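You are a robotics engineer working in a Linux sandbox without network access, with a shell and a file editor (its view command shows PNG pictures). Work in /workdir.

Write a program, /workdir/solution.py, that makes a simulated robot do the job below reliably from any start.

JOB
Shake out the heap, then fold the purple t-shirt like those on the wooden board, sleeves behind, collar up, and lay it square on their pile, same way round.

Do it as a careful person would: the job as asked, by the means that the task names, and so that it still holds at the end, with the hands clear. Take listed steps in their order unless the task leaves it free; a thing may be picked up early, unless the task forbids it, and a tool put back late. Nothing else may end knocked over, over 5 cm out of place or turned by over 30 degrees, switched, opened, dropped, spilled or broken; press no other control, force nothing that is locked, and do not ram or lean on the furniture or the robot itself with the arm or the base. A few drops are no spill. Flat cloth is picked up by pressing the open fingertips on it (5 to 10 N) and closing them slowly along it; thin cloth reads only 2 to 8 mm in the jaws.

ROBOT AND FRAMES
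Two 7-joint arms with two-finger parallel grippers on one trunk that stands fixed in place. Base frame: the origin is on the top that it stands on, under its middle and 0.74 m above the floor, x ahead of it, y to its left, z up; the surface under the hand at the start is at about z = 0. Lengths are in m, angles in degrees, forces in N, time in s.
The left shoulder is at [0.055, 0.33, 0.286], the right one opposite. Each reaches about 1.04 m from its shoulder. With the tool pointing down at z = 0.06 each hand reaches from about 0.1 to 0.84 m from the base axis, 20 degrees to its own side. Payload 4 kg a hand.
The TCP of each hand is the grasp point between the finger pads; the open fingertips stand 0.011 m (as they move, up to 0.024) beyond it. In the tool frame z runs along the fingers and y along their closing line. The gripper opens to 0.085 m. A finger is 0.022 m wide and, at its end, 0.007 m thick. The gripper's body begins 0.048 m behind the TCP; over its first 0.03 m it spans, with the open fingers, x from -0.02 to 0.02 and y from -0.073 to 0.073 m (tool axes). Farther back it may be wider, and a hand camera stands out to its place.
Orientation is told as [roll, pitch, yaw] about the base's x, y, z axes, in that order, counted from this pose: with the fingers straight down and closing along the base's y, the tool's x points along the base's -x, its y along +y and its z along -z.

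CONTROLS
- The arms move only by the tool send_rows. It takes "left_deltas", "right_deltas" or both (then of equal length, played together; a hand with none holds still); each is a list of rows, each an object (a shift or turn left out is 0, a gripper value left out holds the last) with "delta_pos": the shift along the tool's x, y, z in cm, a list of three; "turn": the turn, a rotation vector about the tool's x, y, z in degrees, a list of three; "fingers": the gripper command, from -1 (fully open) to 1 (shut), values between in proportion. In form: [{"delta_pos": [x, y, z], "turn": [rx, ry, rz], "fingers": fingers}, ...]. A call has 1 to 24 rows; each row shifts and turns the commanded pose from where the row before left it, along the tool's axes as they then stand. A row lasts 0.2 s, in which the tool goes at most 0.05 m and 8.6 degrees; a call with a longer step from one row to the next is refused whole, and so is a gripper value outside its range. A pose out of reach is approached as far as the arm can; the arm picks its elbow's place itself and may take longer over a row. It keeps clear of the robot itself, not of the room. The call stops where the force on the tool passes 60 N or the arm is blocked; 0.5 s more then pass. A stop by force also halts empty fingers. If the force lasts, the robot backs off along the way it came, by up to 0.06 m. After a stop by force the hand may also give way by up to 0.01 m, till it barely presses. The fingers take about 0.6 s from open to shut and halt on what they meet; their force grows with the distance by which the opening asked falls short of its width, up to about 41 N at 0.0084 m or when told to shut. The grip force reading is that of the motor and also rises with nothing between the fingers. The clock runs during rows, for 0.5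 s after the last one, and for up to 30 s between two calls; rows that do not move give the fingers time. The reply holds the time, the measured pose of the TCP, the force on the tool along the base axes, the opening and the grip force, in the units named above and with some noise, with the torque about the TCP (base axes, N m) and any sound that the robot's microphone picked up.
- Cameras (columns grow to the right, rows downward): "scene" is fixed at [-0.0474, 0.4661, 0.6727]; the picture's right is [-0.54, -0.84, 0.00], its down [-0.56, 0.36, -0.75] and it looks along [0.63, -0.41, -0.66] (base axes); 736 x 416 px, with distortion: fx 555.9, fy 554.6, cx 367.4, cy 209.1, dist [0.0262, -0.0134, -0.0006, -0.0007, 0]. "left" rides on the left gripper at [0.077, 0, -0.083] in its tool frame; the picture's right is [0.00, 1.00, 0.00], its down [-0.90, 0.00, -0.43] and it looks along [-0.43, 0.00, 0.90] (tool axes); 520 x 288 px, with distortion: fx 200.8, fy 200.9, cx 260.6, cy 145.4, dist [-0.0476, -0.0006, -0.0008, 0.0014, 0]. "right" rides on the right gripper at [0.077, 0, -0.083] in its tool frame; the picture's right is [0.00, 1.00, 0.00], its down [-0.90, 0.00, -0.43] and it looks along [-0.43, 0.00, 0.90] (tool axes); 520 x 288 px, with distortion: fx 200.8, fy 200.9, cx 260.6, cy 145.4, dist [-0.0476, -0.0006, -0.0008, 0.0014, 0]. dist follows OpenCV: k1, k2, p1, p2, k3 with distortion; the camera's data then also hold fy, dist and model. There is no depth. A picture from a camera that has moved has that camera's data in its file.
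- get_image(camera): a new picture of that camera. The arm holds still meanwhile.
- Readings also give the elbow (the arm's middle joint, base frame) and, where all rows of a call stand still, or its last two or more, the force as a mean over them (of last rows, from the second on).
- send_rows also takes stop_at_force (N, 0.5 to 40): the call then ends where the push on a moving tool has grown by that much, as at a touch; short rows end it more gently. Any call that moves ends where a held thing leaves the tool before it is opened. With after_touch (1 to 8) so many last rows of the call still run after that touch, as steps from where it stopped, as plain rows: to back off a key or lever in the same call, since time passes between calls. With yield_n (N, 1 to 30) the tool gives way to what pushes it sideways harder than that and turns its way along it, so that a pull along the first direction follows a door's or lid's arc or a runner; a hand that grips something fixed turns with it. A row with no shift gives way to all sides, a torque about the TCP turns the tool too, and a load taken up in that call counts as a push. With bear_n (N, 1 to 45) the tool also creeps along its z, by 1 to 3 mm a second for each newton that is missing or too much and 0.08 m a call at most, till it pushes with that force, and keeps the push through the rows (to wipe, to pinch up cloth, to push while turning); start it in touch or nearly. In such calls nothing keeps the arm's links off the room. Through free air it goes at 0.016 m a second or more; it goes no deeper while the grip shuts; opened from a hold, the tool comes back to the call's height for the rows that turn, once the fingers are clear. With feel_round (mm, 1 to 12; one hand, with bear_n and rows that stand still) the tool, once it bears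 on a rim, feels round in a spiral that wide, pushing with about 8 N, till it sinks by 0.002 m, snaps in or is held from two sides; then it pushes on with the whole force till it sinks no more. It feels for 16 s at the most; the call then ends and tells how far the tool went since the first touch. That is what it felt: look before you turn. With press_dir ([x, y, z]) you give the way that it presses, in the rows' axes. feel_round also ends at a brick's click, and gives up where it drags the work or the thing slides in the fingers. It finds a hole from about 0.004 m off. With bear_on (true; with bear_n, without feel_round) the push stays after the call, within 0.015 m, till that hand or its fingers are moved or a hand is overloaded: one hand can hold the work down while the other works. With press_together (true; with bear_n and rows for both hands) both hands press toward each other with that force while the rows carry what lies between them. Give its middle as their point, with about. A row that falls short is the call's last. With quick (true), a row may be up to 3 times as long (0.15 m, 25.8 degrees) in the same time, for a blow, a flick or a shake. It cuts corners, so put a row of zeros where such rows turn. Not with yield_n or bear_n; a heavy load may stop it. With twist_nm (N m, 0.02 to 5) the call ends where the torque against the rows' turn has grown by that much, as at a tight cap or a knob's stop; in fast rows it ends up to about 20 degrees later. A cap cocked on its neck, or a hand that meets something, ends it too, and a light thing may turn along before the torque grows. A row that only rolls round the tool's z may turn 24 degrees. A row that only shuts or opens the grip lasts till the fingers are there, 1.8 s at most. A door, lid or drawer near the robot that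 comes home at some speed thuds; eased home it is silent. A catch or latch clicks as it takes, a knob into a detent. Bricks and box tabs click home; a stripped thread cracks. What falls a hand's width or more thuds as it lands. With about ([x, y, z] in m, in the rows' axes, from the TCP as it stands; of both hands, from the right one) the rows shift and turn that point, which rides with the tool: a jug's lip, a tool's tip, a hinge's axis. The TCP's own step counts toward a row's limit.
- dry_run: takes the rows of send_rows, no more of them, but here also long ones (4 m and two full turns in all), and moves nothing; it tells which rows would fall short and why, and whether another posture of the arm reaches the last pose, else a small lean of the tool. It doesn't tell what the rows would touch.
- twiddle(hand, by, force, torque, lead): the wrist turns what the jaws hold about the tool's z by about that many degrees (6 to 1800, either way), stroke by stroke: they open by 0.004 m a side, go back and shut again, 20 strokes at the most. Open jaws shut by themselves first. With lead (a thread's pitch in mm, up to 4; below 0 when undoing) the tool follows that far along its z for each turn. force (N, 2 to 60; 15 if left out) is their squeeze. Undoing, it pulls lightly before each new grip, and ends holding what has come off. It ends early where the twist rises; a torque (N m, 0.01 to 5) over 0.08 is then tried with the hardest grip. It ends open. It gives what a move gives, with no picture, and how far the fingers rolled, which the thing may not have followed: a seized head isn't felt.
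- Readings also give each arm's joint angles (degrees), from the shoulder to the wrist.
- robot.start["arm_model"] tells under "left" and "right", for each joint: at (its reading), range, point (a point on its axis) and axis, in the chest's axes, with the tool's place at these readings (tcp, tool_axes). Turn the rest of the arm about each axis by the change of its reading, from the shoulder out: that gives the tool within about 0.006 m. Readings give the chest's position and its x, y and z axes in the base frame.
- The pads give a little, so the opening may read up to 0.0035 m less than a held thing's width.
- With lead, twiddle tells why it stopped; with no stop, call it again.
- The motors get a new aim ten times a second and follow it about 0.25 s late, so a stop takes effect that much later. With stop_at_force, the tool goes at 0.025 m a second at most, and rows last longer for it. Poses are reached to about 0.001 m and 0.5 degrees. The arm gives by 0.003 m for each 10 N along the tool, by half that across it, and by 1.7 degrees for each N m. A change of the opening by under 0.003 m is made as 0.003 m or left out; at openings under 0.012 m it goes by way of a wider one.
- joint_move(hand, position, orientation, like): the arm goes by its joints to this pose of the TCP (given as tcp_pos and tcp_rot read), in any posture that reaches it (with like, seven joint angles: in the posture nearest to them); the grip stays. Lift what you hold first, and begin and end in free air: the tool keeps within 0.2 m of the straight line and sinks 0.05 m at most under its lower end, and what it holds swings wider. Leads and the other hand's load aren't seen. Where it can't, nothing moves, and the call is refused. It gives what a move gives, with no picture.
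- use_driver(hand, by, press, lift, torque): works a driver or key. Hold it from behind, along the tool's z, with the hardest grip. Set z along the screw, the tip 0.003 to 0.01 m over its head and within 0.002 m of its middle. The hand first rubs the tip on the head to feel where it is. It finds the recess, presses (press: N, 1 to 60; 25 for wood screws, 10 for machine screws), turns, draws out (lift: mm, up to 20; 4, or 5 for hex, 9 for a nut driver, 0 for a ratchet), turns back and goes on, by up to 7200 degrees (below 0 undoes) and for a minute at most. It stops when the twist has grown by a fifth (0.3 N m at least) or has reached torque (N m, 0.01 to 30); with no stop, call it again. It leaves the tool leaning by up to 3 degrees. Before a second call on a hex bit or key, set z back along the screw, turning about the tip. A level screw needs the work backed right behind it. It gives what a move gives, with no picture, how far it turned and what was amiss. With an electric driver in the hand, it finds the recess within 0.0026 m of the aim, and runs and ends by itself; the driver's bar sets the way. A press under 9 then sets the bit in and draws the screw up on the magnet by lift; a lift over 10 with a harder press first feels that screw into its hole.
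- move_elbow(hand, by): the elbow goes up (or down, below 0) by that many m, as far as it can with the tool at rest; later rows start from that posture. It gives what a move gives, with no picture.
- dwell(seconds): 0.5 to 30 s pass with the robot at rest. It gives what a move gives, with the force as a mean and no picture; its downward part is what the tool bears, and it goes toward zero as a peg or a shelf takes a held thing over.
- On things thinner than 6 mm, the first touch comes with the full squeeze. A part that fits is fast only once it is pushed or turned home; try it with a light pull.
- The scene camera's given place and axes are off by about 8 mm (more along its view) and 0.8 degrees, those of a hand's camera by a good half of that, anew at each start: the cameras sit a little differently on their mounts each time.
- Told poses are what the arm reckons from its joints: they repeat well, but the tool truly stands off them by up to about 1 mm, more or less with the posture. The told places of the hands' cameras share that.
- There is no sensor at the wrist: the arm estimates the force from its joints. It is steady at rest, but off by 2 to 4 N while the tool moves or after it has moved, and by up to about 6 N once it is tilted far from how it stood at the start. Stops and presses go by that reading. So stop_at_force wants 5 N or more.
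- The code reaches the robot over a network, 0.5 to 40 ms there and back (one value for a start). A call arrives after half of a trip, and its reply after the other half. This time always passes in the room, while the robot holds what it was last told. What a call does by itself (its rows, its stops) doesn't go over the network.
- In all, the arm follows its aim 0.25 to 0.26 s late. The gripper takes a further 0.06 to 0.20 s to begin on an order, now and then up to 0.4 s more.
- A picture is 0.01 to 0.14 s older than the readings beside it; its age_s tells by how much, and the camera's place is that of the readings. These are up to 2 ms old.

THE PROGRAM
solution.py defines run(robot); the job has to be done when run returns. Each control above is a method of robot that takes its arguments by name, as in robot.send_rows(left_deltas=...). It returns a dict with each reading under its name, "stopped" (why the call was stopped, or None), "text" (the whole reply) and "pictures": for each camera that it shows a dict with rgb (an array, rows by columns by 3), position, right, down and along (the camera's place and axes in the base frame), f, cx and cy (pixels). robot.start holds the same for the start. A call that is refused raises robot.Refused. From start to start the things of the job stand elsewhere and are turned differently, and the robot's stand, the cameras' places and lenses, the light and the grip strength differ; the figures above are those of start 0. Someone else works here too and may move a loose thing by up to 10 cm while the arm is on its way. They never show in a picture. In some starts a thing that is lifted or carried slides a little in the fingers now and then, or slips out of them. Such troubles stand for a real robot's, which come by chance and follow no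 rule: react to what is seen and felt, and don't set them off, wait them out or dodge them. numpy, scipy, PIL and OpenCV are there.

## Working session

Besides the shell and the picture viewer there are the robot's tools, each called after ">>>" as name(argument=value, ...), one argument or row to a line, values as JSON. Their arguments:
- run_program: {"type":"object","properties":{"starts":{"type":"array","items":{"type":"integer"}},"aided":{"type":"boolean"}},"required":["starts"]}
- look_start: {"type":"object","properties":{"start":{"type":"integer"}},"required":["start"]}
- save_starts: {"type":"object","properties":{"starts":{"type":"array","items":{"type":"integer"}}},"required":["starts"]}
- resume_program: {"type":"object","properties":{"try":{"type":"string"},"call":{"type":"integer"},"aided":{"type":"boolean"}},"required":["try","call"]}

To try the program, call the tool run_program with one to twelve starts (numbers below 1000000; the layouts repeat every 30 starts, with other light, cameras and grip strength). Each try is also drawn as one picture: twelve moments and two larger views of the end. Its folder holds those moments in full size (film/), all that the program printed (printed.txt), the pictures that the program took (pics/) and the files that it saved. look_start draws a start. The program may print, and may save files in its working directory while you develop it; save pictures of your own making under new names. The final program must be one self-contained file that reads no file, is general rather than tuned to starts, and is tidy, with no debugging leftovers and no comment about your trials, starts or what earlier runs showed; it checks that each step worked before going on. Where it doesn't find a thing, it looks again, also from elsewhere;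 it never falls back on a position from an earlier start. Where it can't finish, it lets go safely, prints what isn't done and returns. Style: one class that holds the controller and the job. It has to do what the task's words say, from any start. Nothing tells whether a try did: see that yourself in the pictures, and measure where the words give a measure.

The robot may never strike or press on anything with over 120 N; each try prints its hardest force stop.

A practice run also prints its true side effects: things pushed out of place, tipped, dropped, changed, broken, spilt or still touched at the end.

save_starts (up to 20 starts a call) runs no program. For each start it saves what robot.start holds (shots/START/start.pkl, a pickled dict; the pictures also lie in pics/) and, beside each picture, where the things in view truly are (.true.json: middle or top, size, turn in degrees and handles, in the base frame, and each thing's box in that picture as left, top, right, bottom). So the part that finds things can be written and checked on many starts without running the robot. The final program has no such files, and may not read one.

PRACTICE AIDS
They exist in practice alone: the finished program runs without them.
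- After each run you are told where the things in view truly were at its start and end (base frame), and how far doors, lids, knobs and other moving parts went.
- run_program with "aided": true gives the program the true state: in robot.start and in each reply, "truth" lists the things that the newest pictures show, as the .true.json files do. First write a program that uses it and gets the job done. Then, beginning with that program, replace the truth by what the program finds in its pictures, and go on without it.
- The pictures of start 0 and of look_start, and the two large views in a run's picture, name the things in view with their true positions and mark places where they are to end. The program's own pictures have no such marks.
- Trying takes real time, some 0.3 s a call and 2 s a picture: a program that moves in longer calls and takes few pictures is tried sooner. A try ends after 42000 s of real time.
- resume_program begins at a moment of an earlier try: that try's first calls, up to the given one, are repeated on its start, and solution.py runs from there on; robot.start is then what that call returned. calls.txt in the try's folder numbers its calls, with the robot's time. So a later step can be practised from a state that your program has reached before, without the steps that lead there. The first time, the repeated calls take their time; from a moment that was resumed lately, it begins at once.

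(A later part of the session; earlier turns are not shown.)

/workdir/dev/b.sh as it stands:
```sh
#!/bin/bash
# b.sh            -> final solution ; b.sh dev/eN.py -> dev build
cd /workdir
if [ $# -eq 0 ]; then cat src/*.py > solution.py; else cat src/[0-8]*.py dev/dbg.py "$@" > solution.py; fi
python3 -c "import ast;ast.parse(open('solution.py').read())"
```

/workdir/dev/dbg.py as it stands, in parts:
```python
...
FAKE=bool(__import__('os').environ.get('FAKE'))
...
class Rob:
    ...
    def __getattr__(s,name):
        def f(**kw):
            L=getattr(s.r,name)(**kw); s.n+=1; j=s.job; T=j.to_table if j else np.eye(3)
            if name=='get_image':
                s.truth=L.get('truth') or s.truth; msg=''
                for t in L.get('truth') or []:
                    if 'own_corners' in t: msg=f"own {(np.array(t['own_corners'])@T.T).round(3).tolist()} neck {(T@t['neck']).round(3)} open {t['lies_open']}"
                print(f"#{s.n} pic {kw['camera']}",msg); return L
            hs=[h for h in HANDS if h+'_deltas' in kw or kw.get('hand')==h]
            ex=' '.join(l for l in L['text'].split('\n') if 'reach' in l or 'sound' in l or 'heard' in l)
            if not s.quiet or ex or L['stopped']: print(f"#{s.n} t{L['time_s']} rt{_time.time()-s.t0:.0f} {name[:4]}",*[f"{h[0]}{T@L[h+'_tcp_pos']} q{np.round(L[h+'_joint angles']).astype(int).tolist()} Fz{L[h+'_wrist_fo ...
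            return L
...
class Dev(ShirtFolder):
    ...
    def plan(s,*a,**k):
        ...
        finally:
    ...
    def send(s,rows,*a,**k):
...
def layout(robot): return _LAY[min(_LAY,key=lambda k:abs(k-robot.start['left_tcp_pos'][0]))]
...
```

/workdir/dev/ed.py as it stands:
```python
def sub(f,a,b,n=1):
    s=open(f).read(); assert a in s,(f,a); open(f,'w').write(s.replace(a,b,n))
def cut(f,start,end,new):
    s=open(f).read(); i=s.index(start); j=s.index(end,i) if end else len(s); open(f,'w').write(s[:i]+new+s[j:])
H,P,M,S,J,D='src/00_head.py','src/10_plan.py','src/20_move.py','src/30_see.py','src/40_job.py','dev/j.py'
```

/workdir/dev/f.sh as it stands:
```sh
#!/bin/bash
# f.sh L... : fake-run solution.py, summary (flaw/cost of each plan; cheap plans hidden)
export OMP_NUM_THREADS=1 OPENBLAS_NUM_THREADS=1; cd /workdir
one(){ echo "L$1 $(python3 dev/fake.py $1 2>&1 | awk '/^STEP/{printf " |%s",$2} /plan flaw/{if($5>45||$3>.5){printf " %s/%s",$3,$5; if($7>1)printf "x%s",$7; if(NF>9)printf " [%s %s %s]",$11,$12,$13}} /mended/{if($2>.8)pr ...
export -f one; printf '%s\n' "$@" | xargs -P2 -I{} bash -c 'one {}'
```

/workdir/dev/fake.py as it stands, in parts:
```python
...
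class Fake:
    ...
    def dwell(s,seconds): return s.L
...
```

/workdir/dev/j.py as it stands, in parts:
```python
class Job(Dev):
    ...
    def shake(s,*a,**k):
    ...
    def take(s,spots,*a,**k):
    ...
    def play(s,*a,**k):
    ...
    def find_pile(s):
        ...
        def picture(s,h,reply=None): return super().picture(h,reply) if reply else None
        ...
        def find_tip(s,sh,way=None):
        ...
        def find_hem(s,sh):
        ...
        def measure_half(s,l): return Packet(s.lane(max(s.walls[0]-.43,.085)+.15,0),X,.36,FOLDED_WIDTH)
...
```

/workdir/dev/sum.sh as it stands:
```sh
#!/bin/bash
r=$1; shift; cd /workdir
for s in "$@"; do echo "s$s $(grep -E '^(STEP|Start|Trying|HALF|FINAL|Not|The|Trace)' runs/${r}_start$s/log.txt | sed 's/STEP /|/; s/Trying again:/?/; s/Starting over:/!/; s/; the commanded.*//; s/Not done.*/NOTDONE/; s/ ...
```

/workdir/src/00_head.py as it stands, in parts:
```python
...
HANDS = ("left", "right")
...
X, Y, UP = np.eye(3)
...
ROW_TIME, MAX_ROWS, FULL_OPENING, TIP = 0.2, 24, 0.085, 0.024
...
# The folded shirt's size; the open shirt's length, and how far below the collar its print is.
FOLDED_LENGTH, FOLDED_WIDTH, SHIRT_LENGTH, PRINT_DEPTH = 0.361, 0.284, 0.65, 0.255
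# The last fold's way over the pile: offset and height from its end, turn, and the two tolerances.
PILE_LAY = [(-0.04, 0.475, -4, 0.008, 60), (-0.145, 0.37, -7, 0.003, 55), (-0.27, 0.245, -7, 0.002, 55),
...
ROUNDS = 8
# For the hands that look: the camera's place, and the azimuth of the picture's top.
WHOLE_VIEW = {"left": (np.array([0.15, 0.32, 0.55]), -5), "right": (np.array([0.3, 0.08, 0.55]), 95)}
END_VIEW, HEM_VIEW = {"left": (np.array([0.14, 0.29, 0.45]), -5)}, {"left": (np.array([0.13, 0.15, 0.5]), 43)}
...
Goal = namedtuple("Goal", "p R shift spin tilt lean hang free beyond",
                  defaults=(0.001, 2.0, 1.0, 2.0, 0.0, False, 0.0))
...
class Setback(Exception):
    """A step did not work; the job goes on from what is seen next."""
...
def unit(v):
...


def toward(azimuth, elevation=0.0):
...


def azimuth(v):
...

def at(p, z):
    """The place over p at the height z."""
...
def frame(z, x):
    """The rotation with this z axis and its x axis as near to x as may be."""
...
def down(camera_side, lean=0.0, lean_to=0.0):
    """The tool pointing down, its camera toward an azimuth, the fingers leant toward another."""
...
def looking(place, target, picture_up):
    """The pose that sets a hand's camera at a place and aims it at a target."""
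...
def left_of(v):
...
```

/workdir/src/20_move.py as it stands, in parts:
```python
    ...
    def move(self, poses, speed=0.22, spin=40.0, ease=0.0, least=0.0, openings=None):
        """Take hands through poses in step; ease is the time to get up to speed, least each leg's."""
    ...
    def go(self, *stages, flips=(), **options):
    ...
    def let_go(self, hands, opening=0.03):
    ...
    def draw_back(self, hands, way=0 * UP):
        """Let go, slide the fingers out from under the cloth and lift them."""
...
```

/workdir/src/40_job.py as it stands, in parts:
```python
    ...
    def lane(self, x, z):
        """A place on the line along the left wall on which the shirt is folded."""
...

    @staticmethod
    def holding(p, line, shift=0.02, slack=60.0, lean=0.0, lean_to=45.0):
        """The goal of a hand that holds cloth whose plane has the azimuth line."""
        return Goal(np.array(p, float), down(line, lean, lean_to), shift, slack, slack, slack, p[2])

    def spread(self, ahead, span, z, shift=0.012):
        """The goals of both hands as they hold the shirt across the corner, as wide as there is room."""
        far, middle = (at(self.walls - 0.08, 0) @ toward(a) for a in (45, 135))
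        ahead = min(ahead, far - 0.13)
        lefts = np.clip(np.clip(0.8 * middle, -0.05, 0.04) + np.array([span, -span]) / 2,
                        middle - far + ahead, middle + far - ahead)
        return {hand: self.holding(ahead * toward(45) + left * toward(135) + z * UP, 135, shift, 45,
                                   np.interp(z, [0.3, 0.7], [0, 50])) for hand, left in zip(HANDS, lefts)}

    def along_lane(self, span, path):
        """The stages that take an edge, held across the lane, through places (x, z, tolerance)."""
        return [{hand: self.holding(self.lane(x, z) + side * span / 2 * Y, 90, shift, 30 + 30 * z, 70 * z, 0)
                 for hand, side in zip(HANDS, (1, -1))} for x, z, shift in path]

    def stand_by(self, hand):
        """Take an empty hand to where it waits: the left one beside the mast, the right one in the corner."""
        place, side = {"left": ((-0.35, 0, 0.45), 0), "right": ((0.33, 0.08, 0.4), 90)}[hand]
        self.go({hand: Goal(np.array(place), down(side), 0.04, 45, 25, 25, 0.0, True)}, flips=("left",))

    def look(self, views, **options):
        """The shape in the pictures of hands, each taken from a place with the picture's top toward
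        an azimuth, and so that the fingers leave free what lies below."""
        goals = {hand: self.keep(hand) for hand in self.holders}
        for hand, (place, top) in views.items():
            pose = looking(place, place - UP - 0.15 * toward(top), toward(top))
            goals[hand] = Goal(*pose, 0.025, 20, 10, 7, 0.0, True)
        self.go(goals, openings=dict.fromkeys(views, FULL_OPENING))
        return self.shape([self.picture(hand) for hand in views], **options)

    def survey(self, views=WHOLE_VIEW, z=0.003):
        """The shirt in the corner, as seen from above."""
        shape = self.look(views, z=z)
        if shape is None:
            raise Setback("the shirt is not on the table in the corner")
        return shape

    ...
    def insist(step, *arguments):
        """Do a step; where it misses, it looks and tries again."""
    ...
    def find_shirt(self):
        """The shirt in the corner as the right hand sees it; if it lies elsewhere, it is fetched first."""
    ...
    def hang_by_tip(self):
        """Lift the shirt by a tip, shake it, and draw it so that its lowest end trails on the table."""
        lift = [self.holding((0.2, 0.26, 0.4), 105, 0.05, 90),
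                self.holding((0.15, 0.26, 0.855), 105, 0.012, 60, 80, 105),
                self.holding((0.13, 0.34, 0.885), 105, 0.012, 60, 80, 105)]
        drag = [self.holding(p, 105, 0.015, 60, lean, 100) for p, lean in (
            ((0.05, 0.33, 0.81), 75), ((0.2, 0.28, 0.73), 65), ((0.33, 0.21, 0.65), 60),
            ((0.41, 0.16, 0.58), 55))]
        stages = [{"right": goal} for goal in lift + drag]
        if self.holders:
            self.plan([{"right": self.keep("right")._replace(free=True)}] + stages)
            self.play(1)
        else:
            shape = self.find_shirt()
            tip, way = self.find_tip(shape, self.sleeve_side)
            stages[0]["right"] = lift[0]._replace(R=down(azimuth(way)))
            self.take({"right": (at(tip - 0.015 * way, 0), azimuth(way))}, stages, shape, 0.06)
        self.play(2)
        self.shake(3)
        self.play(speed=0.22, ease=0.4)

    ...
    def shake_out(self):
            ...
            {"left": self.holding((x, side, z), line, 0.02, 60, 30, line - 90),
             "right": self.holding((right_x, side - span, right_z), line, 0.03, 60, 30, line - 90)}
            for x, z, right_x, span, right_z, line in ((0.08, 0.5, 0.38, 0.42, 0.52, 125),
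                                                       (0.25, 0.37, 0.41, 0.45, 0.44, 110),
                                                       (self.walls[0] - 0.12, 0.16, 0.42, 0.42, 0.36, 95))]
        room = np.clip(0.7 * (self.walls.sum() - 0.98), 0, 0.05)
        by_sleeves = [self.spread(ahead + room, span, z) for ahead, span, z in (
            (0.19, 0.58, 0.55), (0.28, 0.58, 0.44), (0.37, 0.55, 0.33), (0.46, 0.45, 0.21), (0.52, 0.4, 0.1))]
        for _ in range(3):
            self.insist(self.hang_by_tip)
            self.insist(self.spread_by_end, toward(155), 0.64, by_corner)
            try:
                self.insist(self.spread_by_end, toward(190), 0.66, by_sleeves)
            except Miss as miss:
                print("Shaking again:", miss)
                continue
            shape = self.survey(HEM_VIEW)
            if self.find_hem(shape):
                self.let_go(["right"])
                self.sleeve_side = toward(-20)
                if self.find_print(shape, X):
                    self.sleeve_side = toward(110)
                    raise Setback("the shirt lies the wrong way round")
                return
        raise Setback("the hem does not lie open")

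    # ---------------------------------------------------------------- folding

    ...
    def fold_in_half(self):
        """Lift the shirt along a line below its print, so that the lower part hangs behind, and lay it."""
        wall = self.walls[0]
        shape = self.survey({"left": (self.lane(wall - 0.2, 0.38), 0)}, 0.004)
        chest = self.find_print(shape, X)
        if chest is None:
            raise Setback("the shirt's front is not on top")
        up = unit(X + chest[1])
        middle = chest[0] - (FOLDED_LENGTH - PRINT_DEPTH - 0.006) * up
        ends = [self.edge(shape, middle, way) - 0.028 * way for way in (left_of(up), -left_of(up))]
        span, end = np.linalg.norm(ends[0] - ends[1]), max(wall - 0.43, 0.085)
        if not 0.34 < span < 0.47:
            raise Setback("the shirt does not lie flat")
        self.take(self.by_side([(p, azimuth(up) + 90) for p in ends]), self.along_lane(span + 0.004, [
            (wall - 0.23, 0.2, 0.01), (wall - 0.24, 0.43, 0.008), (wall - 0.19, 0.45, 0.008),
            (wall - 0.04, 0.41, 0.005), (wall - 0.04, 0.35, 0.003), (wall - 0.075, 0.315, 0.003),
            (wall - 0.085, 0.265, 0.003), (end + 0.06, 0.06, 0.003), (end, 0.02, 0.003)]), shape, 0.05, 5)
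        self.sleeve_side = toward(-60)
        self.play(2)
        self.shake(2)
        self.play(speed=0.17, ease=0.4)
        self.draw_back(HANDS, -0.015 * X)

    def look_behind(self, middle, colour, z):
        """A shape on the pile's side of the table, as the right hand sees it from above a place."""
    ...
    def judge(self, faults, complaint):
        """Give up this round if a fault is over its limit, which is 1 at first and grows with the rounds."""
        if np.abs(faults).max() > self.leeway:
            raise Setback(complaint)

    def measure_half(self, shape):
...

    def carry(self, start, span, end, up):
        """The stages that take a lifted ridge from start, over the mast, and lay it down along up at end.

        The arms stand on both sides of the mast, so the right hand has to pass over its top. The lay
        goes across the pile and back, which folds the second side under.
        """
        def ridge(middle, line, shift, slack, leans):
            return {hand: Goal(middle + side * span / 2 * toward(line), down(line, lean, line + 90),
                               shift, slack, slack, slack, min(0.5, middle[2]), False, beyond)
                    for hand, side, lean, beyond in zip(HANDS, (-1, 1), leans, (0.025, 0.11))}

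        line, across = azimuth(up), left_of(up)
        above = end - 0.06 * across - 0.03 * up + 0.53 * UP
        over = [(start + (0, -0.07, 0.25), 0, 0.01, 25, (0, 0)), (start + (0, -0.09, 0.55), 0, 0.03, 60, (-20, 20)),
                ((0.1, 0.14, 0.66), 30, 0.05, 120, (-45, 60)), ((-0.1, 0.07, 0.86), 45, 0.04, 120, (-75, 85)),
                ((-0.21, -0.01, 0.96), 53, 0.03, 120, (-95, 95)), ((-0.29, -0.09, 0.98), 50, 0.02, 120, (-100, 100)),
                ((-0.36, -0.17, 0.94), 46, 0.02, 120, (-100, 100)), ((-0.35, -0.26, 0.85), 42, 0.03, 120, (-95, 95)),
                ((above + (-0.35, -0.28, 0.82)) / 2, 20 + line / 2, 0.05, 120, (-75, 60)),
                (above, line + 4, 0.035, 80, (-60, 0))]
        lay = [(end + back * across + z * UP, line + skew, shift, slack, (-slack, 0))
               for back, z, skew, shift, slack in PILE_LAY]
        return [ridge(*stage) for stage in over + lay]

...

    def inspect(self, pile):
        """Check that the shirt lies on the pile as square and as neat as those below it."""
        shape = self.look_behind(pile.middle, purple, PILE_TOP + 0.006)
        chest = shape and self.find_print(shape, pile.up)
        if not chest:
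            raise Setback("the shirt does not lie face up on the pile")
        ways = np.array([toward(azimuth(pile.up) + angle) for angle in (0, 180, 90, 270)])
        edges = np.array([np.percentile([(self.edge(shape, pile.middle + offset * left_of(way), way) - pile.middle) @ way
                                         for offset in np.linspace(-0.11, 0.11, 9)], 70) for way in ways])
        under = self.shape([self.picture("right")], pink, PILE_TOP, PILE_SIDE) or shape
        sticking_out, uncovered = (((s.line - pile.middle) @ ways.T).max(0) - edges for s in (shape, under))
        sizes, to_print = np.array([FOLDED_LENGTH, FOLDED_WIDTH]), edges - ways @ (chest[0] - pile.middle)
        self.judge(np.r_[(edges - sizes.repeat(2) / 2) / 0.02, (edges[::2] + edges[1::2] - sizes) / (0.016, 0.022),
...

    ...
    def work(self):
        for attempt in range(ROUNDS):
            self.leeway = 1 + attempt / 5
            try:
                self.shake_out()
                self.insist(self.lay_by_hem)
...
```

```bash
cd /workdir; cp -r src old/src_ctx10a; python3 - <<'E'
exec(open('dev/ed.py').read())
sub(H,"= 0.361, 0.284, 0.65, 0.255","= 0.371, 0.284, 0.65, 0.255")
cut(H,"# The last fold's way","# For the hands that look",'''# The last fold's way over the pile: the offset from its end (toward the collar, to the left, up),
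# the turn and the slope of the held edge, and the two tolerances.
PILE_LAY = [((0, -0.04, 0.475), -4, 0, 0.008, 60), ((0, -0.145, 0.37), -7, 0, 0.003, 55),
            ((0, -0.27, 0.245), -7, 0, 0.002, 55), ((0, -0.16, 0.18), -3, 0, 0.002, 45),
            ((0, -0.06, 0.1), 0, 0, 0.002, 30), ((0, 0, 0.02), 0, 0, 0.0015, 20)]
ROUNDS = 14
''')
sub(J,"up = unit(X + chest[1])","up = unit(X + 3 * chest[1])")
cut(J,"        for _ in range(3):\n            self.insist(self.hang_by_tip)","    # ---------------------------------------------------------------- folding",'''        self.insist(self.hang_by_tip)
        self.insist(self.spread_by_end, toward(155), 0.64, by_corner)
        self.insist(self.spread_by_end, toward(190), 0.66, by_sleeves)
        if not self.find_hem(self.survey(HEM_VIEW)):
            raise Setback("the hem does not lie open")
        self.let_go(["right"])
        self.sleeve_side = toward(-20)

''')
cut(J,"        if self.holders:\n            self.plan([{\"right\": self.keep","        self.play(2)\n        self.shake(3)",'''        shape = self.find_shirt()
        tip, way = self.find_tip(shape, self.sleeve_side)
        stages[0]["right"] = lift[0]._replace(R=down(azimuth(way)))
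        self.take({"right": (at(tip - 0.015 * way, 0), azimuth(way))}, stages, shape, 0.06)
''')
sub(J,'''        if chest is None:
            raise Setback("the shirt's front is not on top")
        up = unit(X''','''        if chest is None:
            # Put down by this corner of the hem, it trails the sleeve by which it comes out face up.
            self.sleeve_side = toward(235)
            self.insist(self.hang_by_tip)
            raise Setback("the shirt's front is not on top")
        up = unit(X''')
cut(J,"    def carry(self","    def inspect(self",'''    @staticmethod
    def ridge(span, middle, line, shift, slack, leans, slope=0.0):
        """The goals of both hands as they hold the shirt by a side's fold line, the right one at the collar."""
        return {hand: Goal(middle + side * span / 2 * toward(line, slope), down(line, lean, line + 90),
                           shift, slack, slack, slack, min(0.5, middle[2]), False, beyond)
                for hand, side, lean, beyond in zip(HANDS, (-1, 1), leans, (0.025, 0.11))}

    def over_mast(self, span, start, end, up):
        """The stages that lift a ridge at start and take it to above end, where it runs along up.

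        The arms stand on both sides of the mast, so the right hand has to pass over its top.
        """
        above, line = end - 0.06 * left_of(up) - 0.03 * up + 0.53 * UP, azimuth(up)
        return [self.ridge(span, *stage) for stage in (
            (start + (0, -0.07, 0.25), 0, 0.01, 25, (0, 0)),
            (start + (0, -0.09, 0.55), 0, 0.03, 60, (-20, 20)),
            ((0.1, 0.14, 0.66), 30, 0.05, 120, (-45, 60)),
            ((-0.1, 0.07, 0.86), 45, 0.04, 120, (-75, 85)),
            ((-0.21, -0.01, 0.96), 53, 0.03, 120, (-95, 95)),
            ((-0.29, -0.09, 0.98), 50, 0.02, 120, (-100, 100)),
            ((-0.36, -0.17, 0.94), 46, 0.02, 120, (-100, 100)),
            ((-0.35, -0.26, 0.85), 42, 0.03, 120, (-95, 95)),
            ((above + (-0.35, -0.28, 0.82)) / 2, 20 + line / 2, 0.05, 120, (-75, 60)),
            (above, line + 4, 0.035, 80, (-60, 0)))]

    def across_pile(self, span, end, up):
        """The stages that lay a ridge down at end: across the pile and back, which folds the second side under."""
        return [self.ridge(span, end + frame(UP, up) @ offset, azimuth(up) + skew, shift, slack, (-slack, 0), slope)
                for offset, skew, slope, shift, slack in PILE_LAY]

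    def lay_on_pile(self, span, end, up):
        self.play(1, speed=0.15, ease=0.4)
        self.reading = self.robot.dwell(seconds=1)
        self.play(2, speed=0.15, ease=0.4)
        self.play(speed=0.15, ease=0.4)

    def fold_onto_pile(self):
        """Lift the shirt along one side's fold line, so that this side hangs behind, and lay it."""
        pile = self.find_pile()
        shape = self.survey({"left": (self.lane(self.walls[0] / 2, 0.53), 0)}, 0.005)
        self.stand_by("right")
        packet = self.measure_half(shape)
        stations = np.array([0.028, SHIRT_LENGTH - packet.length - 0.035]) - packet.length / 2
        ends = packet.middle + (packet.width / 2 - 0.004) * left_of(packet.up) + stations[:, None] * packet.up
        end = pile.middle + (packet.width / 2 - 0.034) * left_of(pile.up) + (stations.mean() + 0.008) * pile.up
        span = np.ptp(stations) - 0.002
        self.take({hand: (p, azimuth(packet.up)) for hand, p in zip(HANDS, ends)},
                  self.over_mast(span, ends.mean(0), end, pile.up) + self.across_pile(span, end, pile.up),
                  None, 0.075, 5)
        self.play(2, speed=0.18, ease=0.4)
        self.play(8, speed=0.18, spin=40, ease=0.6)
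        self.lay_on_pile(span, end, pile.up)
        self.draw_back(HANDS, 0.03 * left_of(pile.up))
        self.stand_by("left")
        return pile

''')
sub(J,'''        if np.abs(faults).max() > self.leeway:
''','''        if np.abs(faults).max() > self.leeway:
            self.leeway += 0.2
''')
sub(J,"grows with the rounds","grows each time")
sub(J,'''        for attempt in range(ROUNDS):
            self.leeway = 1 + attempt / 5
''','''        for _ in range(ROUNDS):
''')
sub('dev/dbg.py',"""open {t['lies_open']}\"""","""open {t['lies_open']}\\nTRUE \"+_json.dumps(dict(c=(np.array(t['corners'])@T.T).round(4).tolist(),m=(T@t['centre']).round(4).tolist(),top=t['top_z']))
                    if 'pink' in t['name']: s.pink=t""")
E
cat > dev/e20.py <<'E'


ROUNDS=2
BASE=list(PILE_LAY)
VAR=[(0,0,-7),(.016,0,-7),(0,4,-7),(0,4,-2),(.016,0,-2),(.01,-3,-7)]
def variant(a,sl,k):
    return [((o[0]+a*wa,o[1],o[2]),sk*k/-7,sl*ws,t1,t2) for (o,sk,_,t1,t2),wa,ws in zip(BASE,(1,1,1,.5,.2,0),(1,1,1,.5,0,0))]
class Job(Job):
    def lee(s,c): return 2.2 if 'half' in c else 99
    def across_pile(s,*a):
        s.v=(getattr(s,'v',layout(s.robot))+1)%len(VAR); PILE_LAY[:]=variant(*VAR[s.v]); return super().across_pile(*a)
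    def lay_on_pile(s,span,end,up):
        if not FAKE: print('PINK',_json.dumps(s.robot.pink))
        for i in range(len(VAR)):
            if i:
                lift=[s.ridge(span,end+frame(UP,up)@o,azimuth(up),.02,sl,(-sl,0)) for o,sl in (((0,-.13,.2),45),((0,-.12,.4),55),((-.02,-.07,.53),70))]
                try: s.insist(s.plan,lift+s.across_pile(span,end,up))
                except Miss: continue
                Dev.play(s,3,speed=.2,ease=.4)
            Dev.play(s,1,speed=.15,ease=.4); s.reading=s.robot.dwell(seconds=1)
            Dev.play(s,2,speed=.15,ease=.4); Dev.play(s,speed=.15,ease=.4)
            print('LAID',s.v); s.picture('left')
    def sides(s,p):
        for off in ((.1,-.2,.2),):
            try: s.go({'right':Goal(*looking(p.middle+off,p.middle,UP),.03,20,10,7,0.,True)},openings={'right':FULL_OPENING}); s.picture('right')
            except Setback as e: print(e)
    def inspect(s,p):
        print('STEP look')
        if FAKE: s.look_behind(p.middle,purple,0)
        else: Dev.inspect(s,p)
        for side in (1,-1):
            q=p.middle-.15*p.up+side*.085*left_of(p.up)
            try:
                s.go(*[{'right':Goal(q+z*UP,down(azimuth(p.up)+180),.002,15,1,20,0.,f)} for z,f in ((.1,True),(.05,False))],flips=('right',),openings={'right':.06})
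                R=s.aim['right'][1]; s.send({'right':[(q+z*UP,R) for z in np.linspace(.04,-.004,6)]},stop_at_force=7); s.reading=s.robot.dwell(seconds=1)
                s.move({'right':[(q+.1*UP,R)]})
            except Setback as e: print('pat',e)
        print('STEP pat')
        if not FAKE: Dev.inspect(s,p)
        s.sides(p)
def exp(robot):
    Job(robot).work()
E
dev/b.sh dev/j.py dev/e20.py; time dev/f.sh 0 1 2 4 5 10 14 16 3 6 8 9
```

```text
L1  |tip |diag 0.38/58 |ab 0.19/52 |hem 0.44/219 |turn 0.19/79 |carry 0.42/630x2 0.27/267x2 0.26/232 0.27/232 0.28/232 0.27/242x2 |look |pat
L0  |tip |diag 0.41/54 |ab 0.24/77 |hem 0.58/234x2 |turn 0.19/90 |carry 0.68/642x5 0.32/349x2 0.28/327 0.27/284 0.25/279x2 0.25/276x2 |look |pat
L2  |tip |diag 0.42/71 |ab 0.20/66 |hem 0.55/288 |turn 0.66/381x4 NOTE twisted 112 |carry 0.43/672 0.38/332x2 0.29/306x2 0.26/308 0.29/305 0.30/356 |look 0.57/27 |pat 0.43/47
L4  |tip |diag 0.37/79 |ab 0.16/67 |hem 0.55/284 |turn 0.66/383x4 NOTE twisted 113 |carry 0.42/573 0.24/313x2 0.25/311x2 0.36/384x2 0.33/367x2 0.27/305x2 |look 0.63/57x2 |pat 0.49/52
L5  |tip |diag 0.41/55 |ab 0.17/48 |hem 0.46/237 |turn 0.22/59 |carry 0.74/694x4 0.68/405x2 NOTE twisted 101 0.65/411x2 NOTE twisted 102 0.54/404x2 NOTE twisted 102 0.67/378x3 NOTE twisted 104 0.57/365x2 NOTE twisted 102 |look |pat
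L10  |tip |diag 0.43/55 |ab 0.21/50 |hem 0.47/232x2 |turn 0.38/105 |carry 0.42/561x2 0.31/297x2 0.36/293x2 0.36/348x2 0.35/335x2 0.35/294x2 |look 0.54/31 |pat
L14  |tip |diag 0.42/56 |ab 0.17/52 |hem 0.63/283x2 |turn 0.41/168x2 |carry 0.44/626x2 0.27/274x2 0.27/263x2 0.28/291x2 0.28/289x2 0.35/343x2 |look 0.60/33 |pat
L16  |tip |diag 0.42/62 |ab 0.25/62 |hem 0.51/301x4 |turn 0.42/149 |carry 0.46/615x2 0.39/339x2 0.39/321x2 0.34/376x2 0.33/342x2 0.44/312x2 |look |pat 0.30/48
L3  |tip |diag 0.41/60 |ab 0.19/66 |hem 0.55/273 |turn 0.49/186x3 |carry 0.52/619 0.22/292 0.19/295x2 0.22/312 0.28/363 0.27/335 |look 0.57/45x2 |pat 0.53/59
L6  |tip |diag 0.40/57 |ab 0.18/78 |hem 0.68/303x3 |turn 0.19/88 |carry 0.57/596x2 0.29/330x2 0.29/265x2 0.29/238 0.29/239x2 0.29/245x2 |look |pat
L8  |tip |diag 0.49/90 |ab 0.19/76 |hem 0.49/299x4 |turn 0.42/156 |carry 0.45/677x2 0.26/309x2 0.27/303x2 0.27/308x2 0.29/298x2 0.36/349x2 |look |pat 0.28/49
L9  |tip |diag 0.36/54 |ab 0.24/94x2 0.52/81x2 |hem 0.62/342 |turn 0.50/175 |carry 0.44/615x2 0.32/301x2 0.29/306 0.33/309 0.27/360 0.28/333 |look |pat 0.36/49x2
real	5m41.557s
user	10m38.865s
sys	0m6.482s
```

>>> run_program(
  starts=[60,61,62,64,65,70,74,76,63,66,68,69],
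  aided=true,
)

```text
start 60: the program ran to its end; ended at 317 s after 141 calls; force stops 0; side effects: none; picture: runs/025_start60/film.png
truly, at the start (base frame, m): daisy t-shirt middle [0.36, 0.194, 0.044], its own corners (two of the hem, then the upper outer ends) [[0.3, 0.121, 0.004], [0.354, 0.215, 0.002], [0.396, 0.046, 0.012], [0.269, 0.186, 0.001]], the middle of its top edge [0.46, 0.251, 0.004], 12% lying open
truly, at the end (base frame, m): daisy t-shirt middle [-0.344, -0.23, 0.059], its own corners (two of the hem, then the upper outer ends) [[-0.219, -0.241, 0.052], [-0.255, -0.274, 0.054], [-0.302, -0.189, 0.048], [-0.309, -0.292, 0.058]], the middle of its top edge [-0.168, -0.317, 0.054], 29% lying open; folded pink top middle [-0.322, -0.237, 0.037], turned -115.0 degrees; folded cream top middle [-0.315, -0.235, 0.018], turned -117.0 degrees; pile board middle [-0.315, -0.238, 0.004], turned -116.0 degrees

start 61: the program ran to its end; ended at 305 s after 141 calls; force stops 0; side effects: none; picture: runs/025_start61/film.png
truly, at the start (base frame, m): daisy t-shirt middle [0.413, 0.259, 0.044], its own corners (two of the hem, then the upper outer ends) [[0.363, 0.18, 0.004], [0.405, 0.279, 0.002], [0.467, 0.118, 0.012], [0.324, 0.241, 0.001]], the middle of its top edge [0.506, 0.328, 0.004], 12% lying open
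truly, at the end (base frame, m): daisy t-shirt middle [-0.254, -0.119, 0.059], its own corners (two of the hem, then the upper outer ends) [[-0.137, -0.155, 0.061], [-0.188, -0.16, 0.052], [-0.193, -0.088, 0.048], [-0.194, -0.18, 0.065]], the middle of its top edge [-0.093, -0.239, 0.049], 29% lying open; folded pink top middle [-0.229, -0.136, 0.037], turned -120.0 degrees; folded cream top middle [-0.222, -0.135, 0.018], turned -122.0 degrees; pile board middle [-0.222, -0.138, 0.004], turned -121.0 degrees

start 62: the program ran to its end; ended at 311 s after 142 calls; force stops 0; side effects: none; picture: runs/025_start62/film.png
truly, at the start (base frame, m): daisy t-shirt middle [0.286, 0.045, 0.044], its own corners (two of the hem, then the upper outer ends) [[0.222, -0.025, 0.004], [0.28, 0.066, 0.002], [0.313, -0.104, 0.012], [0.195, 0.043, 0.001]], the middle of its top edge [0.389, 0.096, 0.004], 12% lying open
truly, at the end (base frame, m): daisy t-shirt middle [-0.397, -0.333, 0.059], its own corners (two of the hem, then the upper outer ends) [[-0.307, -0.418, 0.048], [-0.337, -0.456, 0.049], [-0.351, -0.324, 0.055], [-0.386, -0.421, 0.057]], the middle of its top edge [-0.282, -0.487, 0.049], 29% lying open; folded pink top middle [-0.379, -0.34, 0.037], turned -141.0 degrees; folded cream top middle [-0.371, -0.341, 0.018], turned -144.0 degrees; pile board middle [-0.374, -0.344, 0.004], turned -143.0 degrees

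start 64: the program ran to its end; ended at 331 s after 143 calls; force stops 0; side effects: none; picture: runs/025_start64/film.png
truly, at the start (base frame, m): daisy t-shirt middle [0.246, 0.087, 0.044], its own corners (two of the hem, then the upper outer ends) [[0.172, 0.029, 0.004], [0.244, 0.109, 0.002], [0.249, -0.064, 0.012], [0.156, 0.1, 0.001]], the middle of its top edge [0.356, 0.121, 0.004], 12% lying open
truly, at the end (base frame, m): daisy t-shirt middle [-0.45, -0.361, 0.061], its own corners (two of the hem, then the upper outer ends) [[-0.506, -0.376, 0.062], [-0.46, -0.268, 0.049], [-0.37, -0.376, 0.048], [-0.413, -0.451, 0.059]], the middle of its top edge [-0.313, -0.517, 0.049], 29% lying open; folded pink top middle [-0.41, -0.39, 0.037], turned -136.0 degrees; folded cream top middle [-0.402, -0.39, 0.018], turned -139.0 degrees; pile board middle [-0.403, -0.393, 0.004], turned -138.0 degrees

start 65: the program ran to its end; ended at 321 s after 141 calls; force stops 0; side effects: none; picture: runs/025_start65/film.png
truly, at the start (base frame, m): daisy t-shirt middle [0.408, 0.201, 0.044], its own corners (two of the hem, then the upper outer ends) [[0.338, 0.138, 0.004], [0.405, 0.223, 0.002], [0.422, 0.05, 0.012], [0.317, 0.207, 0.001]], the middle of its top edge [0.516, 0.242, 0.004], 12% lying open
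truly, at the end (base frame, m): daisy t-shirt middle [-0.279, -0.232, 0.061], its own corners (two of the hem, then the upper outer ends) [[-0.216, -0.308, 0.058], [-0.227, -0.294, 0.053], [-0.226, -0.216, 0.048], [-0.25, -0.332, 0.055]], the middle of its top edge [-0.208, -0.373, 0.056], 27% lying open; folded pink top middle [-0.262, -0.248, 0.037], turned -141.0 degrees; folded cream top middle [-0.255, -0.25, 0.018], turned -143.0 degrees; pile board middle [-0.257, -0.253, 0.004], turned -142.0 degrees

start 70: the program ran to its end; ended at 314 s after 140 calls; force stops 0; side effects: none; picture: runs/025_start70/film.png
truly, at the start (base frame, m): daisy t-shirt middle [0.418, 0.151, 0.044], its own corners (two of the hem, then the upper outer ends) [[0.361, 0.076, 0.004], [0.411, 0.172, 0.002], [0.459, 0.005, 0.012], [0.328, 0.141, 0.001]], the middle of its top edge [0.516, 0.211, 0.004], 12% lying open
truly, at the end (base frame, m): daisy t-shirt middle [-0.345, -0.31, 0.059], its own corners (two of the hem, then the upper outer ends) [[-0.23, -0.35, 0.049], [-0.253, -0.404, 0.049], [-0.325, -0.29, 0.048], [-0.291, -0.382, 0.057]], the middle of its top edge [-0.182, -0.423, 0.049], 30% lying open; folded pink top middle [-0.333, -0.316, 0.037], turned -122.0 degrees; folded cream top middle [-0.325, -0.315, 0.018], turned -124.0 degrees; pile board middle [-0.326, -0.318, 0.004], turned -123.0 degrees

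start 74: the program ran to its end; ended at 325 s after 142 calls; force stops 0; side effects: none; picture: runs/025_start74/film.png
truly, at the start (base frame, m): daisy t-shirt middle [0.262, 0.162, 0.044], its own corners (two of the hem, then the upper outer ends) [[0.229, 0.074, 0.004], [0.249, 0.18, 0.002], [0.344, 0.034, 0.012], [0.178, 0.126, 0.001]], the middle of its top edge [0.338, 0.248, 0.004], 12% lying open
truly, at the end (base frame, m): daisy t-shirt middle [-0.405, -0.316, 0.059], its own corners (two of the hem, then the upper outer ends) [[-0.309, -0.387, 0.051], [-0.341, -0.388, 0.054], [-0.339, -0.303, 0.048], [-0.392, -0.397, 0.057]], the middle of its top edge [-0.264, -0.453, 0.05], 29% lying open; folded pink top middle [-0.389, -0.323, 0.037], turned -135.0 degrees; folded cream top middle [-0.382, -0.324, 0.018], turned -138.0 degrees; pile board middle [-0.384, -0.327, 0.004], turned -137.0 degrees

start 76: the program ran to its end; ended at 309 s after 141 calls; force stops 0; side effects: none; picture: runs/025_start76/film.png
truly, at the start (base frame, m): daisy t-shirt middle [0.353, 0.136, 0.044], its own corners (two of the hem, then the upper outer ends) [[0.271, 0.089, 0.004], [0.354, 0.158, 0.002], [0.334, -0.014, 0.012], [0.265, 0.162, 0.001]], the middle of its top edge [0.466, 0.154, 0.004], 12% lying open
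truly, at the end (base frame, m): daisy t-shirt middle [-0.393, -0.248, 0.062], its own corners (two of the hem, then the upper outer ends) [[-0.446, -0.295, 0.073], [-0.351, -0.231, 0.052], [-0.306, -0.287, 0.048], [-0.374, -0.34, 0.056]], the middle of its top edge [-0.271, -0.394, 0.049], 29% lying open; folded pink top middle [-0.349, -0.278, 0.037], turned -142.0 degrees; folded cream top middle [-0.341, -0.28, 0.018], turned -144.0 degrees; pile board middle [-0.343, -0.282, 0.004], turned -143.0 degrees

start 63: the program ran to its end; ended at 326 s after 142 calls; force stops 0; side effects: none; picture: runs/025_start63/film.png
truly, at the start (base frame, m): daisy t-shirt middle [0.251, 0.071, 0.044], its own corners (two of the hem, then the upper outer ends) [[0.213, -0.015, 0.004], [0.239, 0.09, 0.002], [0.325, -0.061, 0.012], [0.165, 0.04, 0.001]], the middle of its top edge [0.332, 0.153, 0.004], 12% lying open
truly, at the end (base frame, m): daisy t-shirt middle [-0.43, -0.365, 0.059], its own corners (two of the hem, then the upper outer ends) [[-0.319, -0.437, 0.049], [-0.364, -0.44, 0.053], [-0.372, -0.358, 0.048], [-0.424, -0.452, 0.057]], the middle of its top edge [-0.285, -0.498, 0.049], 30% lying open; folded pink top middle [-0.412, -0.375, 0.037], turned -136.0 degrees; folded cream top middle [-0.404, -0.375, 0.018], turned -138.0 degrees; pile board middle [-0.406, -0.378, 0.004], turned -137.0 degrees

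start 66: the program ran to its end; ended at 313 s after 140 calls; force stops 0; side effects: none; picture: runs/025_start66/film.png
truly, at the start (base frame, m): daisy t-shirt middle [0.402, 0.353, 0.044], its own corners (two of the hem, then the upper outer ends) [[0.325, 0.299, 0.004], [0.402, 0.375, 0.002], [0.396, 0.201, 0.012], [0.313, 0.371, 0.001]], the middle of its top edge [0.514, 0.379, 0.004], 12% lying open
truly, at the end (base frame, m): daisy t-shirt middle [-0.256, -0.113, 0.06], its own corners (two of the hem, then the upper outer ends) [[-0.16, -0.171, 0.055], [-0.179, -0.128, 0.056], [-0.201, -0.092, 0.048], [-0.219, -0.19, 0.055]], the middle of its top edge [-0.128, -0.235, 0.062], 28% lying open; folded pink top middle [-0.228, -0.126, 0.037], turned -124.0 degrees; folded cream top middle [-0.22, -0.125, 0.018], turned -126.0 degrees; pile board middle [-0.221, -0.128, 0.004], turned -125.0 degrees

start 68: the program ran to its end; ended at 321 s after 141 calls; force stops 0; side effects: none; picture: runs/025_start68/film.png
truly, at the start (base frame, m): daisy t-shirt middle [0.251, 0.144, 0.044], its own corners (two of the hem, then the upper outer ends) [[0.173, 0.09, 0.004], [0.251, 0.165, 0.002], [0.244, -0.008, 0.012], [0.162, 0.162, 0.001]], the middle of its top edge [0.363, 0.17, 0.004], 12% lying open
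truly, at the end (base frame, m): daisy t-shirt middle [-0.395, -0.264, 0.06], its own corners (two of the hem, then the upper outer ends) [[-0.275, -0.313, 0.049], [-0.311, -0.324, 0.051], [-0.361, -0.243, 0.048], [-0.356, -0.343, 0.056]], the middle of its top edge [-0.242, -0.385, 0.049], 28% lying open; folded pink top middle [-0.379, -0.269, 0.037], turned -125.0 degrees; folded cream top middle [-0.372, -0.268, 0.018], turned -128.0 degrees; pile board middle [-0.373, -0.272, 0.004], turned -126.0 degrees

start 69: the program ran to its end; ended at 318 s after 141 calls; force stops 0; side effects: none; picture: runs/025_start69/film.png
truly, at the start (base frame, m): daisy t-shirt middle [0.271, 0.124, 0.044], its own corners (two of the hem, then the upper outer ends) [[0.215, 0.048, 0.004], [0.264, 0.145, 0.002], [0.314, -0.021, 0.012], [0.181, 0.112, 0.001]], the middle of its top edge [0.368, 0.186, 0.004], 12% lying open
truly, at the end (base frame, m): daisy t-shirt middle [-0.405, -0.294, 0.06], its own corners (two of the hem, then the upper outer ends) [[-0.315, -0.38, 0.051], [-0.347, -0.381, 0.059], [-0.346, -0.306, 0.054], [-0.392, -0.385, 0.056]], the middle of its top edge [-0.308, -0.446, 0.049], 28% lying open; folded pink top middle [-0.395, -0.304, 0.037], turned -144.0 degrees; folded cream top middle [-0.388, -0.305, 0.018], turned -147.0 degrees; pile board middle [-0.39, -0.308, 0.004], turned -145.0 degrees
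```

```bash
cd /workdir; cat > dev/keep.sh <<'E'
#!/bin/bash
cd /workdir; for d in runs/$1_start*; do k=keep/$(basename $d); mkdir -p $k; [ -d $k/pics ] || cp -al $d/pics $k/; [ -d $d/pics ] || cp -al $k/pics $d/; done
E
chmod +x dev/keep.sh; dev/keep.sh 025; S="60 61 62 63 64 65 66 68 69 70 74 76"; dev/sum.sh 025 $S; python3 dev/fin.py 025 $S; grep -A3 -E "LAID|STEP pat" runs/025_start60/log.txt | grep -E "TRUE|LAID" | cut -c1-250; grep PINK runs/025_start60/log.txt
```

```text
s60 |tip |diag |ab |hem |turn |carry HALF [ 0.26 0.2 -0.55 -0.38] |look FINAL [-0.35 0.31 -0. 0.1 -0.05 0.09 0.88 0.23 0.08 0.2 0.83 -0.54 0.25 0.28] |pat FINAL [-0.33 0.3 -0.04 0.15 -0.03 0.1 0.86 0.18 0.04 0.21 0.81 -0.47 0.26 0.23] DONE 
s61 |tip |diag |ab |hem |turn |carry HALF [0.22 0.17 0. 0.18] |look FINAL [-0.86 0.39 -0.01 -0.51 -0.6 -0.47 0.56 0.8 0.11 0.11 0.73 -1.01 0.43 -0.49] |pat FINAL [-0.87 0.68 -0.03 -0.51 -0.24 -0.49 0.65 0.72 0.03 0.12 0.75 -0.88 0.43 -0.45] DONE 
s62 |tip |diag |ab |hem |turn |carry HALF [-0.22 -0.26 -0.17 -0.36] |look FINAL [-0.36 -0.53 0.01 0.23 -1.11 0.22 0.36 0.46 0.06 0.16 0.58 -0.34 -0.21 -0.35] |pat FINAL [-0.32 -0.77 0.06 0.19 -1.36 0.23 0.35 0.7 0.06 0.12 0.71 -0.32 -0.22 -0.27] DONE 
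s63 |tip |diag |ab |hem |turn |carry HALF [-0.11 0.25 -0.04 0.25] |look FINAL [-0.37 0.29 -0.1 0.23 -0.1 0.12 0.72 0.74 0.14 0.1 0.75 -0.44 -0.25 0.27] |pat FINAL [-0.34 -0.06 -0.13 0.2 -0.5 0.07 0.73 0.26 0.15 0.04 0.78 -0.44 -0.28 0.26] DONE 
s64 |tip |diag |ab |hem |turn |carry HALF [ 0.19 -0.5 -0.49 -0.33] |look FINAL [-0.16 1.04 0.08 0.14 1.11 0.2 0.96 1.26 0.19 0.06 0.84 -0.71 -0.14 0.21] |pat FINAL [-0.17 0.91 0.08 0.13 0.92 0.19 1.01 0.99 0.19 0.06 0.91 -0.73 -0.12 0.15] DONE 
s65 |tip |diag |ab |hem |turn |carry HALF [ 0.91 -0.65 0.31 0.64] |look FINAL [-0.58 0.52 -0.02 -0.27 -0.07 -0.27 1.21 0.11 0.09 0.14 0.14 -1.06 0.07 0.17] |pat FINAL [-0.58 0.36 -0.05 -0.24 -0.27 -0.26 1.2 0.15 0.16 0.07 0.97 -1.05 0.07 0.13] DONE 
s66 |tip |diag |ab |hem |turn |carry HALF [ 0.48 -0.7 0.3 0.3 ] |look FINAL [-0.65 1.34 0.04 -0.14 0.87 -0.09 1.39 0.72 0.13 0.25 0.08 -0.94 0.24 0.2 ] |pat FINAL [-0.67 1.06 0.01 -0.11 0.48 -0.09 1.42 0.57 0.15 0.1 0.07 -0.86 0.21 0.15] DONE 
s68 |tip |diag |ab |hem |turn |carry HALF [0.43 0.08 0.28 0.28] |look FINAL [-0.21 -0.21 -0.02 0.12 -0.52 0.09 0.52 0.59 0.03 0.18 0.33 -0.21 0.18 -0.41] |pat FINAL [-0.2 -0.26 -0.09 0.13 -0.59 0.04 0.57 0.67 0.07 0.1 0.38 -0.19 0.18 -0.47] DONE 
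s69 |tip |diag |ab |hem |turn |carry HALF [ 0.49 -0.35 0.41 0.37] |look FINAL [-0.26 0.12 -0.01 -0.05 -0.18 -0.06 0.9 0.45 0.14 0.08 0.51 -0.61 0.01 0.36] |pat FINAL [-0.29 -0.06 -0.02 -0.02 -0.44 -0.03 0.87 0.22 0.1 0.08 0.48 -0.67 -0.04 0.45] DONE 
s70 |tip |diag |ab |hem |turn |carry HALF [ 0.2 -0.49 -0.01 0.23] |look FINAL [ 0.01 -0.26 0.04 0.4 -0.32 0.41 0.84 0.23 0.17 0.1 0.47 -0.29 -0.12 0.05] |pat FINAL [-0.04 -0.25 0.06 0.31 -0.36 0.34 0.78 0.23 0.13 0.09 0.76 -0.28 -0.16 0.06] DONE 
s74 |tip |diag |ab |hem |turn |carry HALF [ 0.75 -0.29 0.07 0.18] |look FINAL [-0.15 0.41 0.18 0.08 0.32 0.24 0.81 0.48 0.15 0.28 0.45 -0.43 -0.03 0.18] |pat FINAL [-0.19 0.22 0.22 0.07 0.04 0.26 0.85 0.33 0.16 0.2 0.48 -0.45 0.01 0.22] DONE 
s76 |tip |diag |ab |hem |turn |carry HALF [ 0.63 0.57 -0.69 -0.5 ] |look FINAL [-0.38 1.36 -0.03 -0.02 1.24 -0.05 0.64 1.68 0.03 0.08 0.27 -0.77 0.28 0.42] |pat FINAL [-0.38 1.42 -0.03 -0.05 1.3 -0.07 0.81 1.26 0.03 0.09 0.29 -0.6 0.27 0.26] DONE 
s60  pile 350x276 L 387 W 291 top [155, 155, 174, 192, 179] bot [192, 189, 195] lft [136, 142, 142, 144] rgt [132, 140, 146, 148] print -63 -6 a+1.7
s61  pile 346x275 L 381 W 278 top [162, 158, 169, 174, 172] bot [182, 189, 185] lft [135, 144, 139, 140] rgt [125, 130, 133, 133] print -62 -4 a-2.9
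s62  pile 347x276 L 363 W 291 top [162, 174, 174, 183, 171] bot [180, 170, 175] lft [140, 143, 139, 134] rgt [140, 144, 147, 147] print -68 +2 a-2.0
s63  pile 350x278 L 392 W 292 top [162, 178, 176, 189, 172] bot [183, 187, 201] lft [141, 141, 139, 139] rgt [136, 145, 149, 142] print -67 +2 a+1.6
s64  pile 353x286 L 422 W 292 top [151, 148, 164, 196, 182] bot [186, 190, 224] lft [134, 146, 144, 144] rgt [139, 144, 144, 134] print -55 +3 a+1.2
s65  pile 351x280 L 389 W 281 top [150, 146, 154, 191, 188] bot [182, 197, 186] lft [131, 144, 140, 137] rgt [128, 132, 137, 131] print -54 +3 a+0.5
s66  pile 351x279 L 418 W 289 top [158, 154, 152, 194, 179] bot [186, 214, 185] lft [133, 145, 139, 135] rgt [129, 137, 141, 143] print -59 -3 a+1.3
s68  pile 354x282 L 378 W 289 top [154, 174, 180, 189, 177] bot [189, 177, 174] lft [142, 143, 140, 138] rgt [139, 143, 144, 141] print -68 -4 a-2.9
s69  pile 350x279 L 387 W 286 top [149, 154, 170, 192, 179] bot [185, 185, 191] lft [141, 144, 140, 138] rgt [133, 137, 141, 140] print -60 +1 a+1.8
s70  pile 352x282 L 382 W 299 top [154, 166, 185, 198, 183] bot [182, 177, 184] lft [142, 146, 144, 142] rgt [136, 144, 151, 150] print -62 -1 a+0.2
s74  pile 353x282 L 396 W 296 top [160, 159, 180, 194, 180] bot [188, 189, 201] lft [142, 149, 144, 143] rgt [134, 139, 144, 147] print -62 +2 a+0.9
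s76  pile 354x279 L 424 W 285 top [122, 141, 158, 188, 180] bot [187, 199, 236] lft [134, 141, 139, 137] rgt [137, 143, 139, 140] print -58 -7 a+2.8
LAID 4
TRUE {"c": [[-0.2737, -0.3528, 0.066], [-0.1768, -0.5798, 0.091], [0.1351, -0.4476, 0.05], [0.0325, -0.239, 0.064]], "m": [-0.0785, -0.4066, 0.062], "top": 0.101}
LAID 5
TRUE {"c": [[-0.2729, -0.3521, 0.066], [-0.1916, -0.5904, 0.075], [0.1315, -0.454, 0.063], [0.0339, -0.239, 0.064]], "m": [-0.0856, -0.4094, 0.06], "top": 0.1}
LAID 0
TRUE {"c": [[-0.2722, -0.35, 0.065], [-0.2015, -0.5805, 0.078], [0.1294, -0.4561, 0.06], [0.0339, -0.2376, 0.063]], "m": [-0.0856, -0.408, 0.06], "top": 0.099}
LAID 1
TRUE {"c": [[-0.2722, -0.35, 0.065], [-0.1831, -0.5876, 0.079], [0.1351, -0.4561, 0.053], [0.0325, -0.2348, 0.067]], "m": [-0.0799, -0.4052, 0.06], "top": 0.101}
LAID 2
TRUE {"c": [[-0.2729, -0.3493, 0.065], [-0.1881, -0.5883, 0.077], [0.14, -0.4596, 0.053], [0.0325, -0.2362, 0.066]], "m": [-0.0813, -0.4066, 0.06], "top": 0.1}
LAID 3
TRUE {"c": [[-0.2708, -0.35, 0.063], [-0.186, -0.5904, 0.066], [0.1379, -0.4533, 0.054], [0.0332, -0.2369, 0.064]], "m": [-0.0806, -0.4059, 0.06], "top": 0.1}
PINK {"name": "folded pink top", "centre": [-0.323, -0.239, 0.037], "size": [0.286, 0.372, 0.02], "yaw": -115.0, "tilt": 0, "foot_top_z": [0.028, 0.047]}
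```

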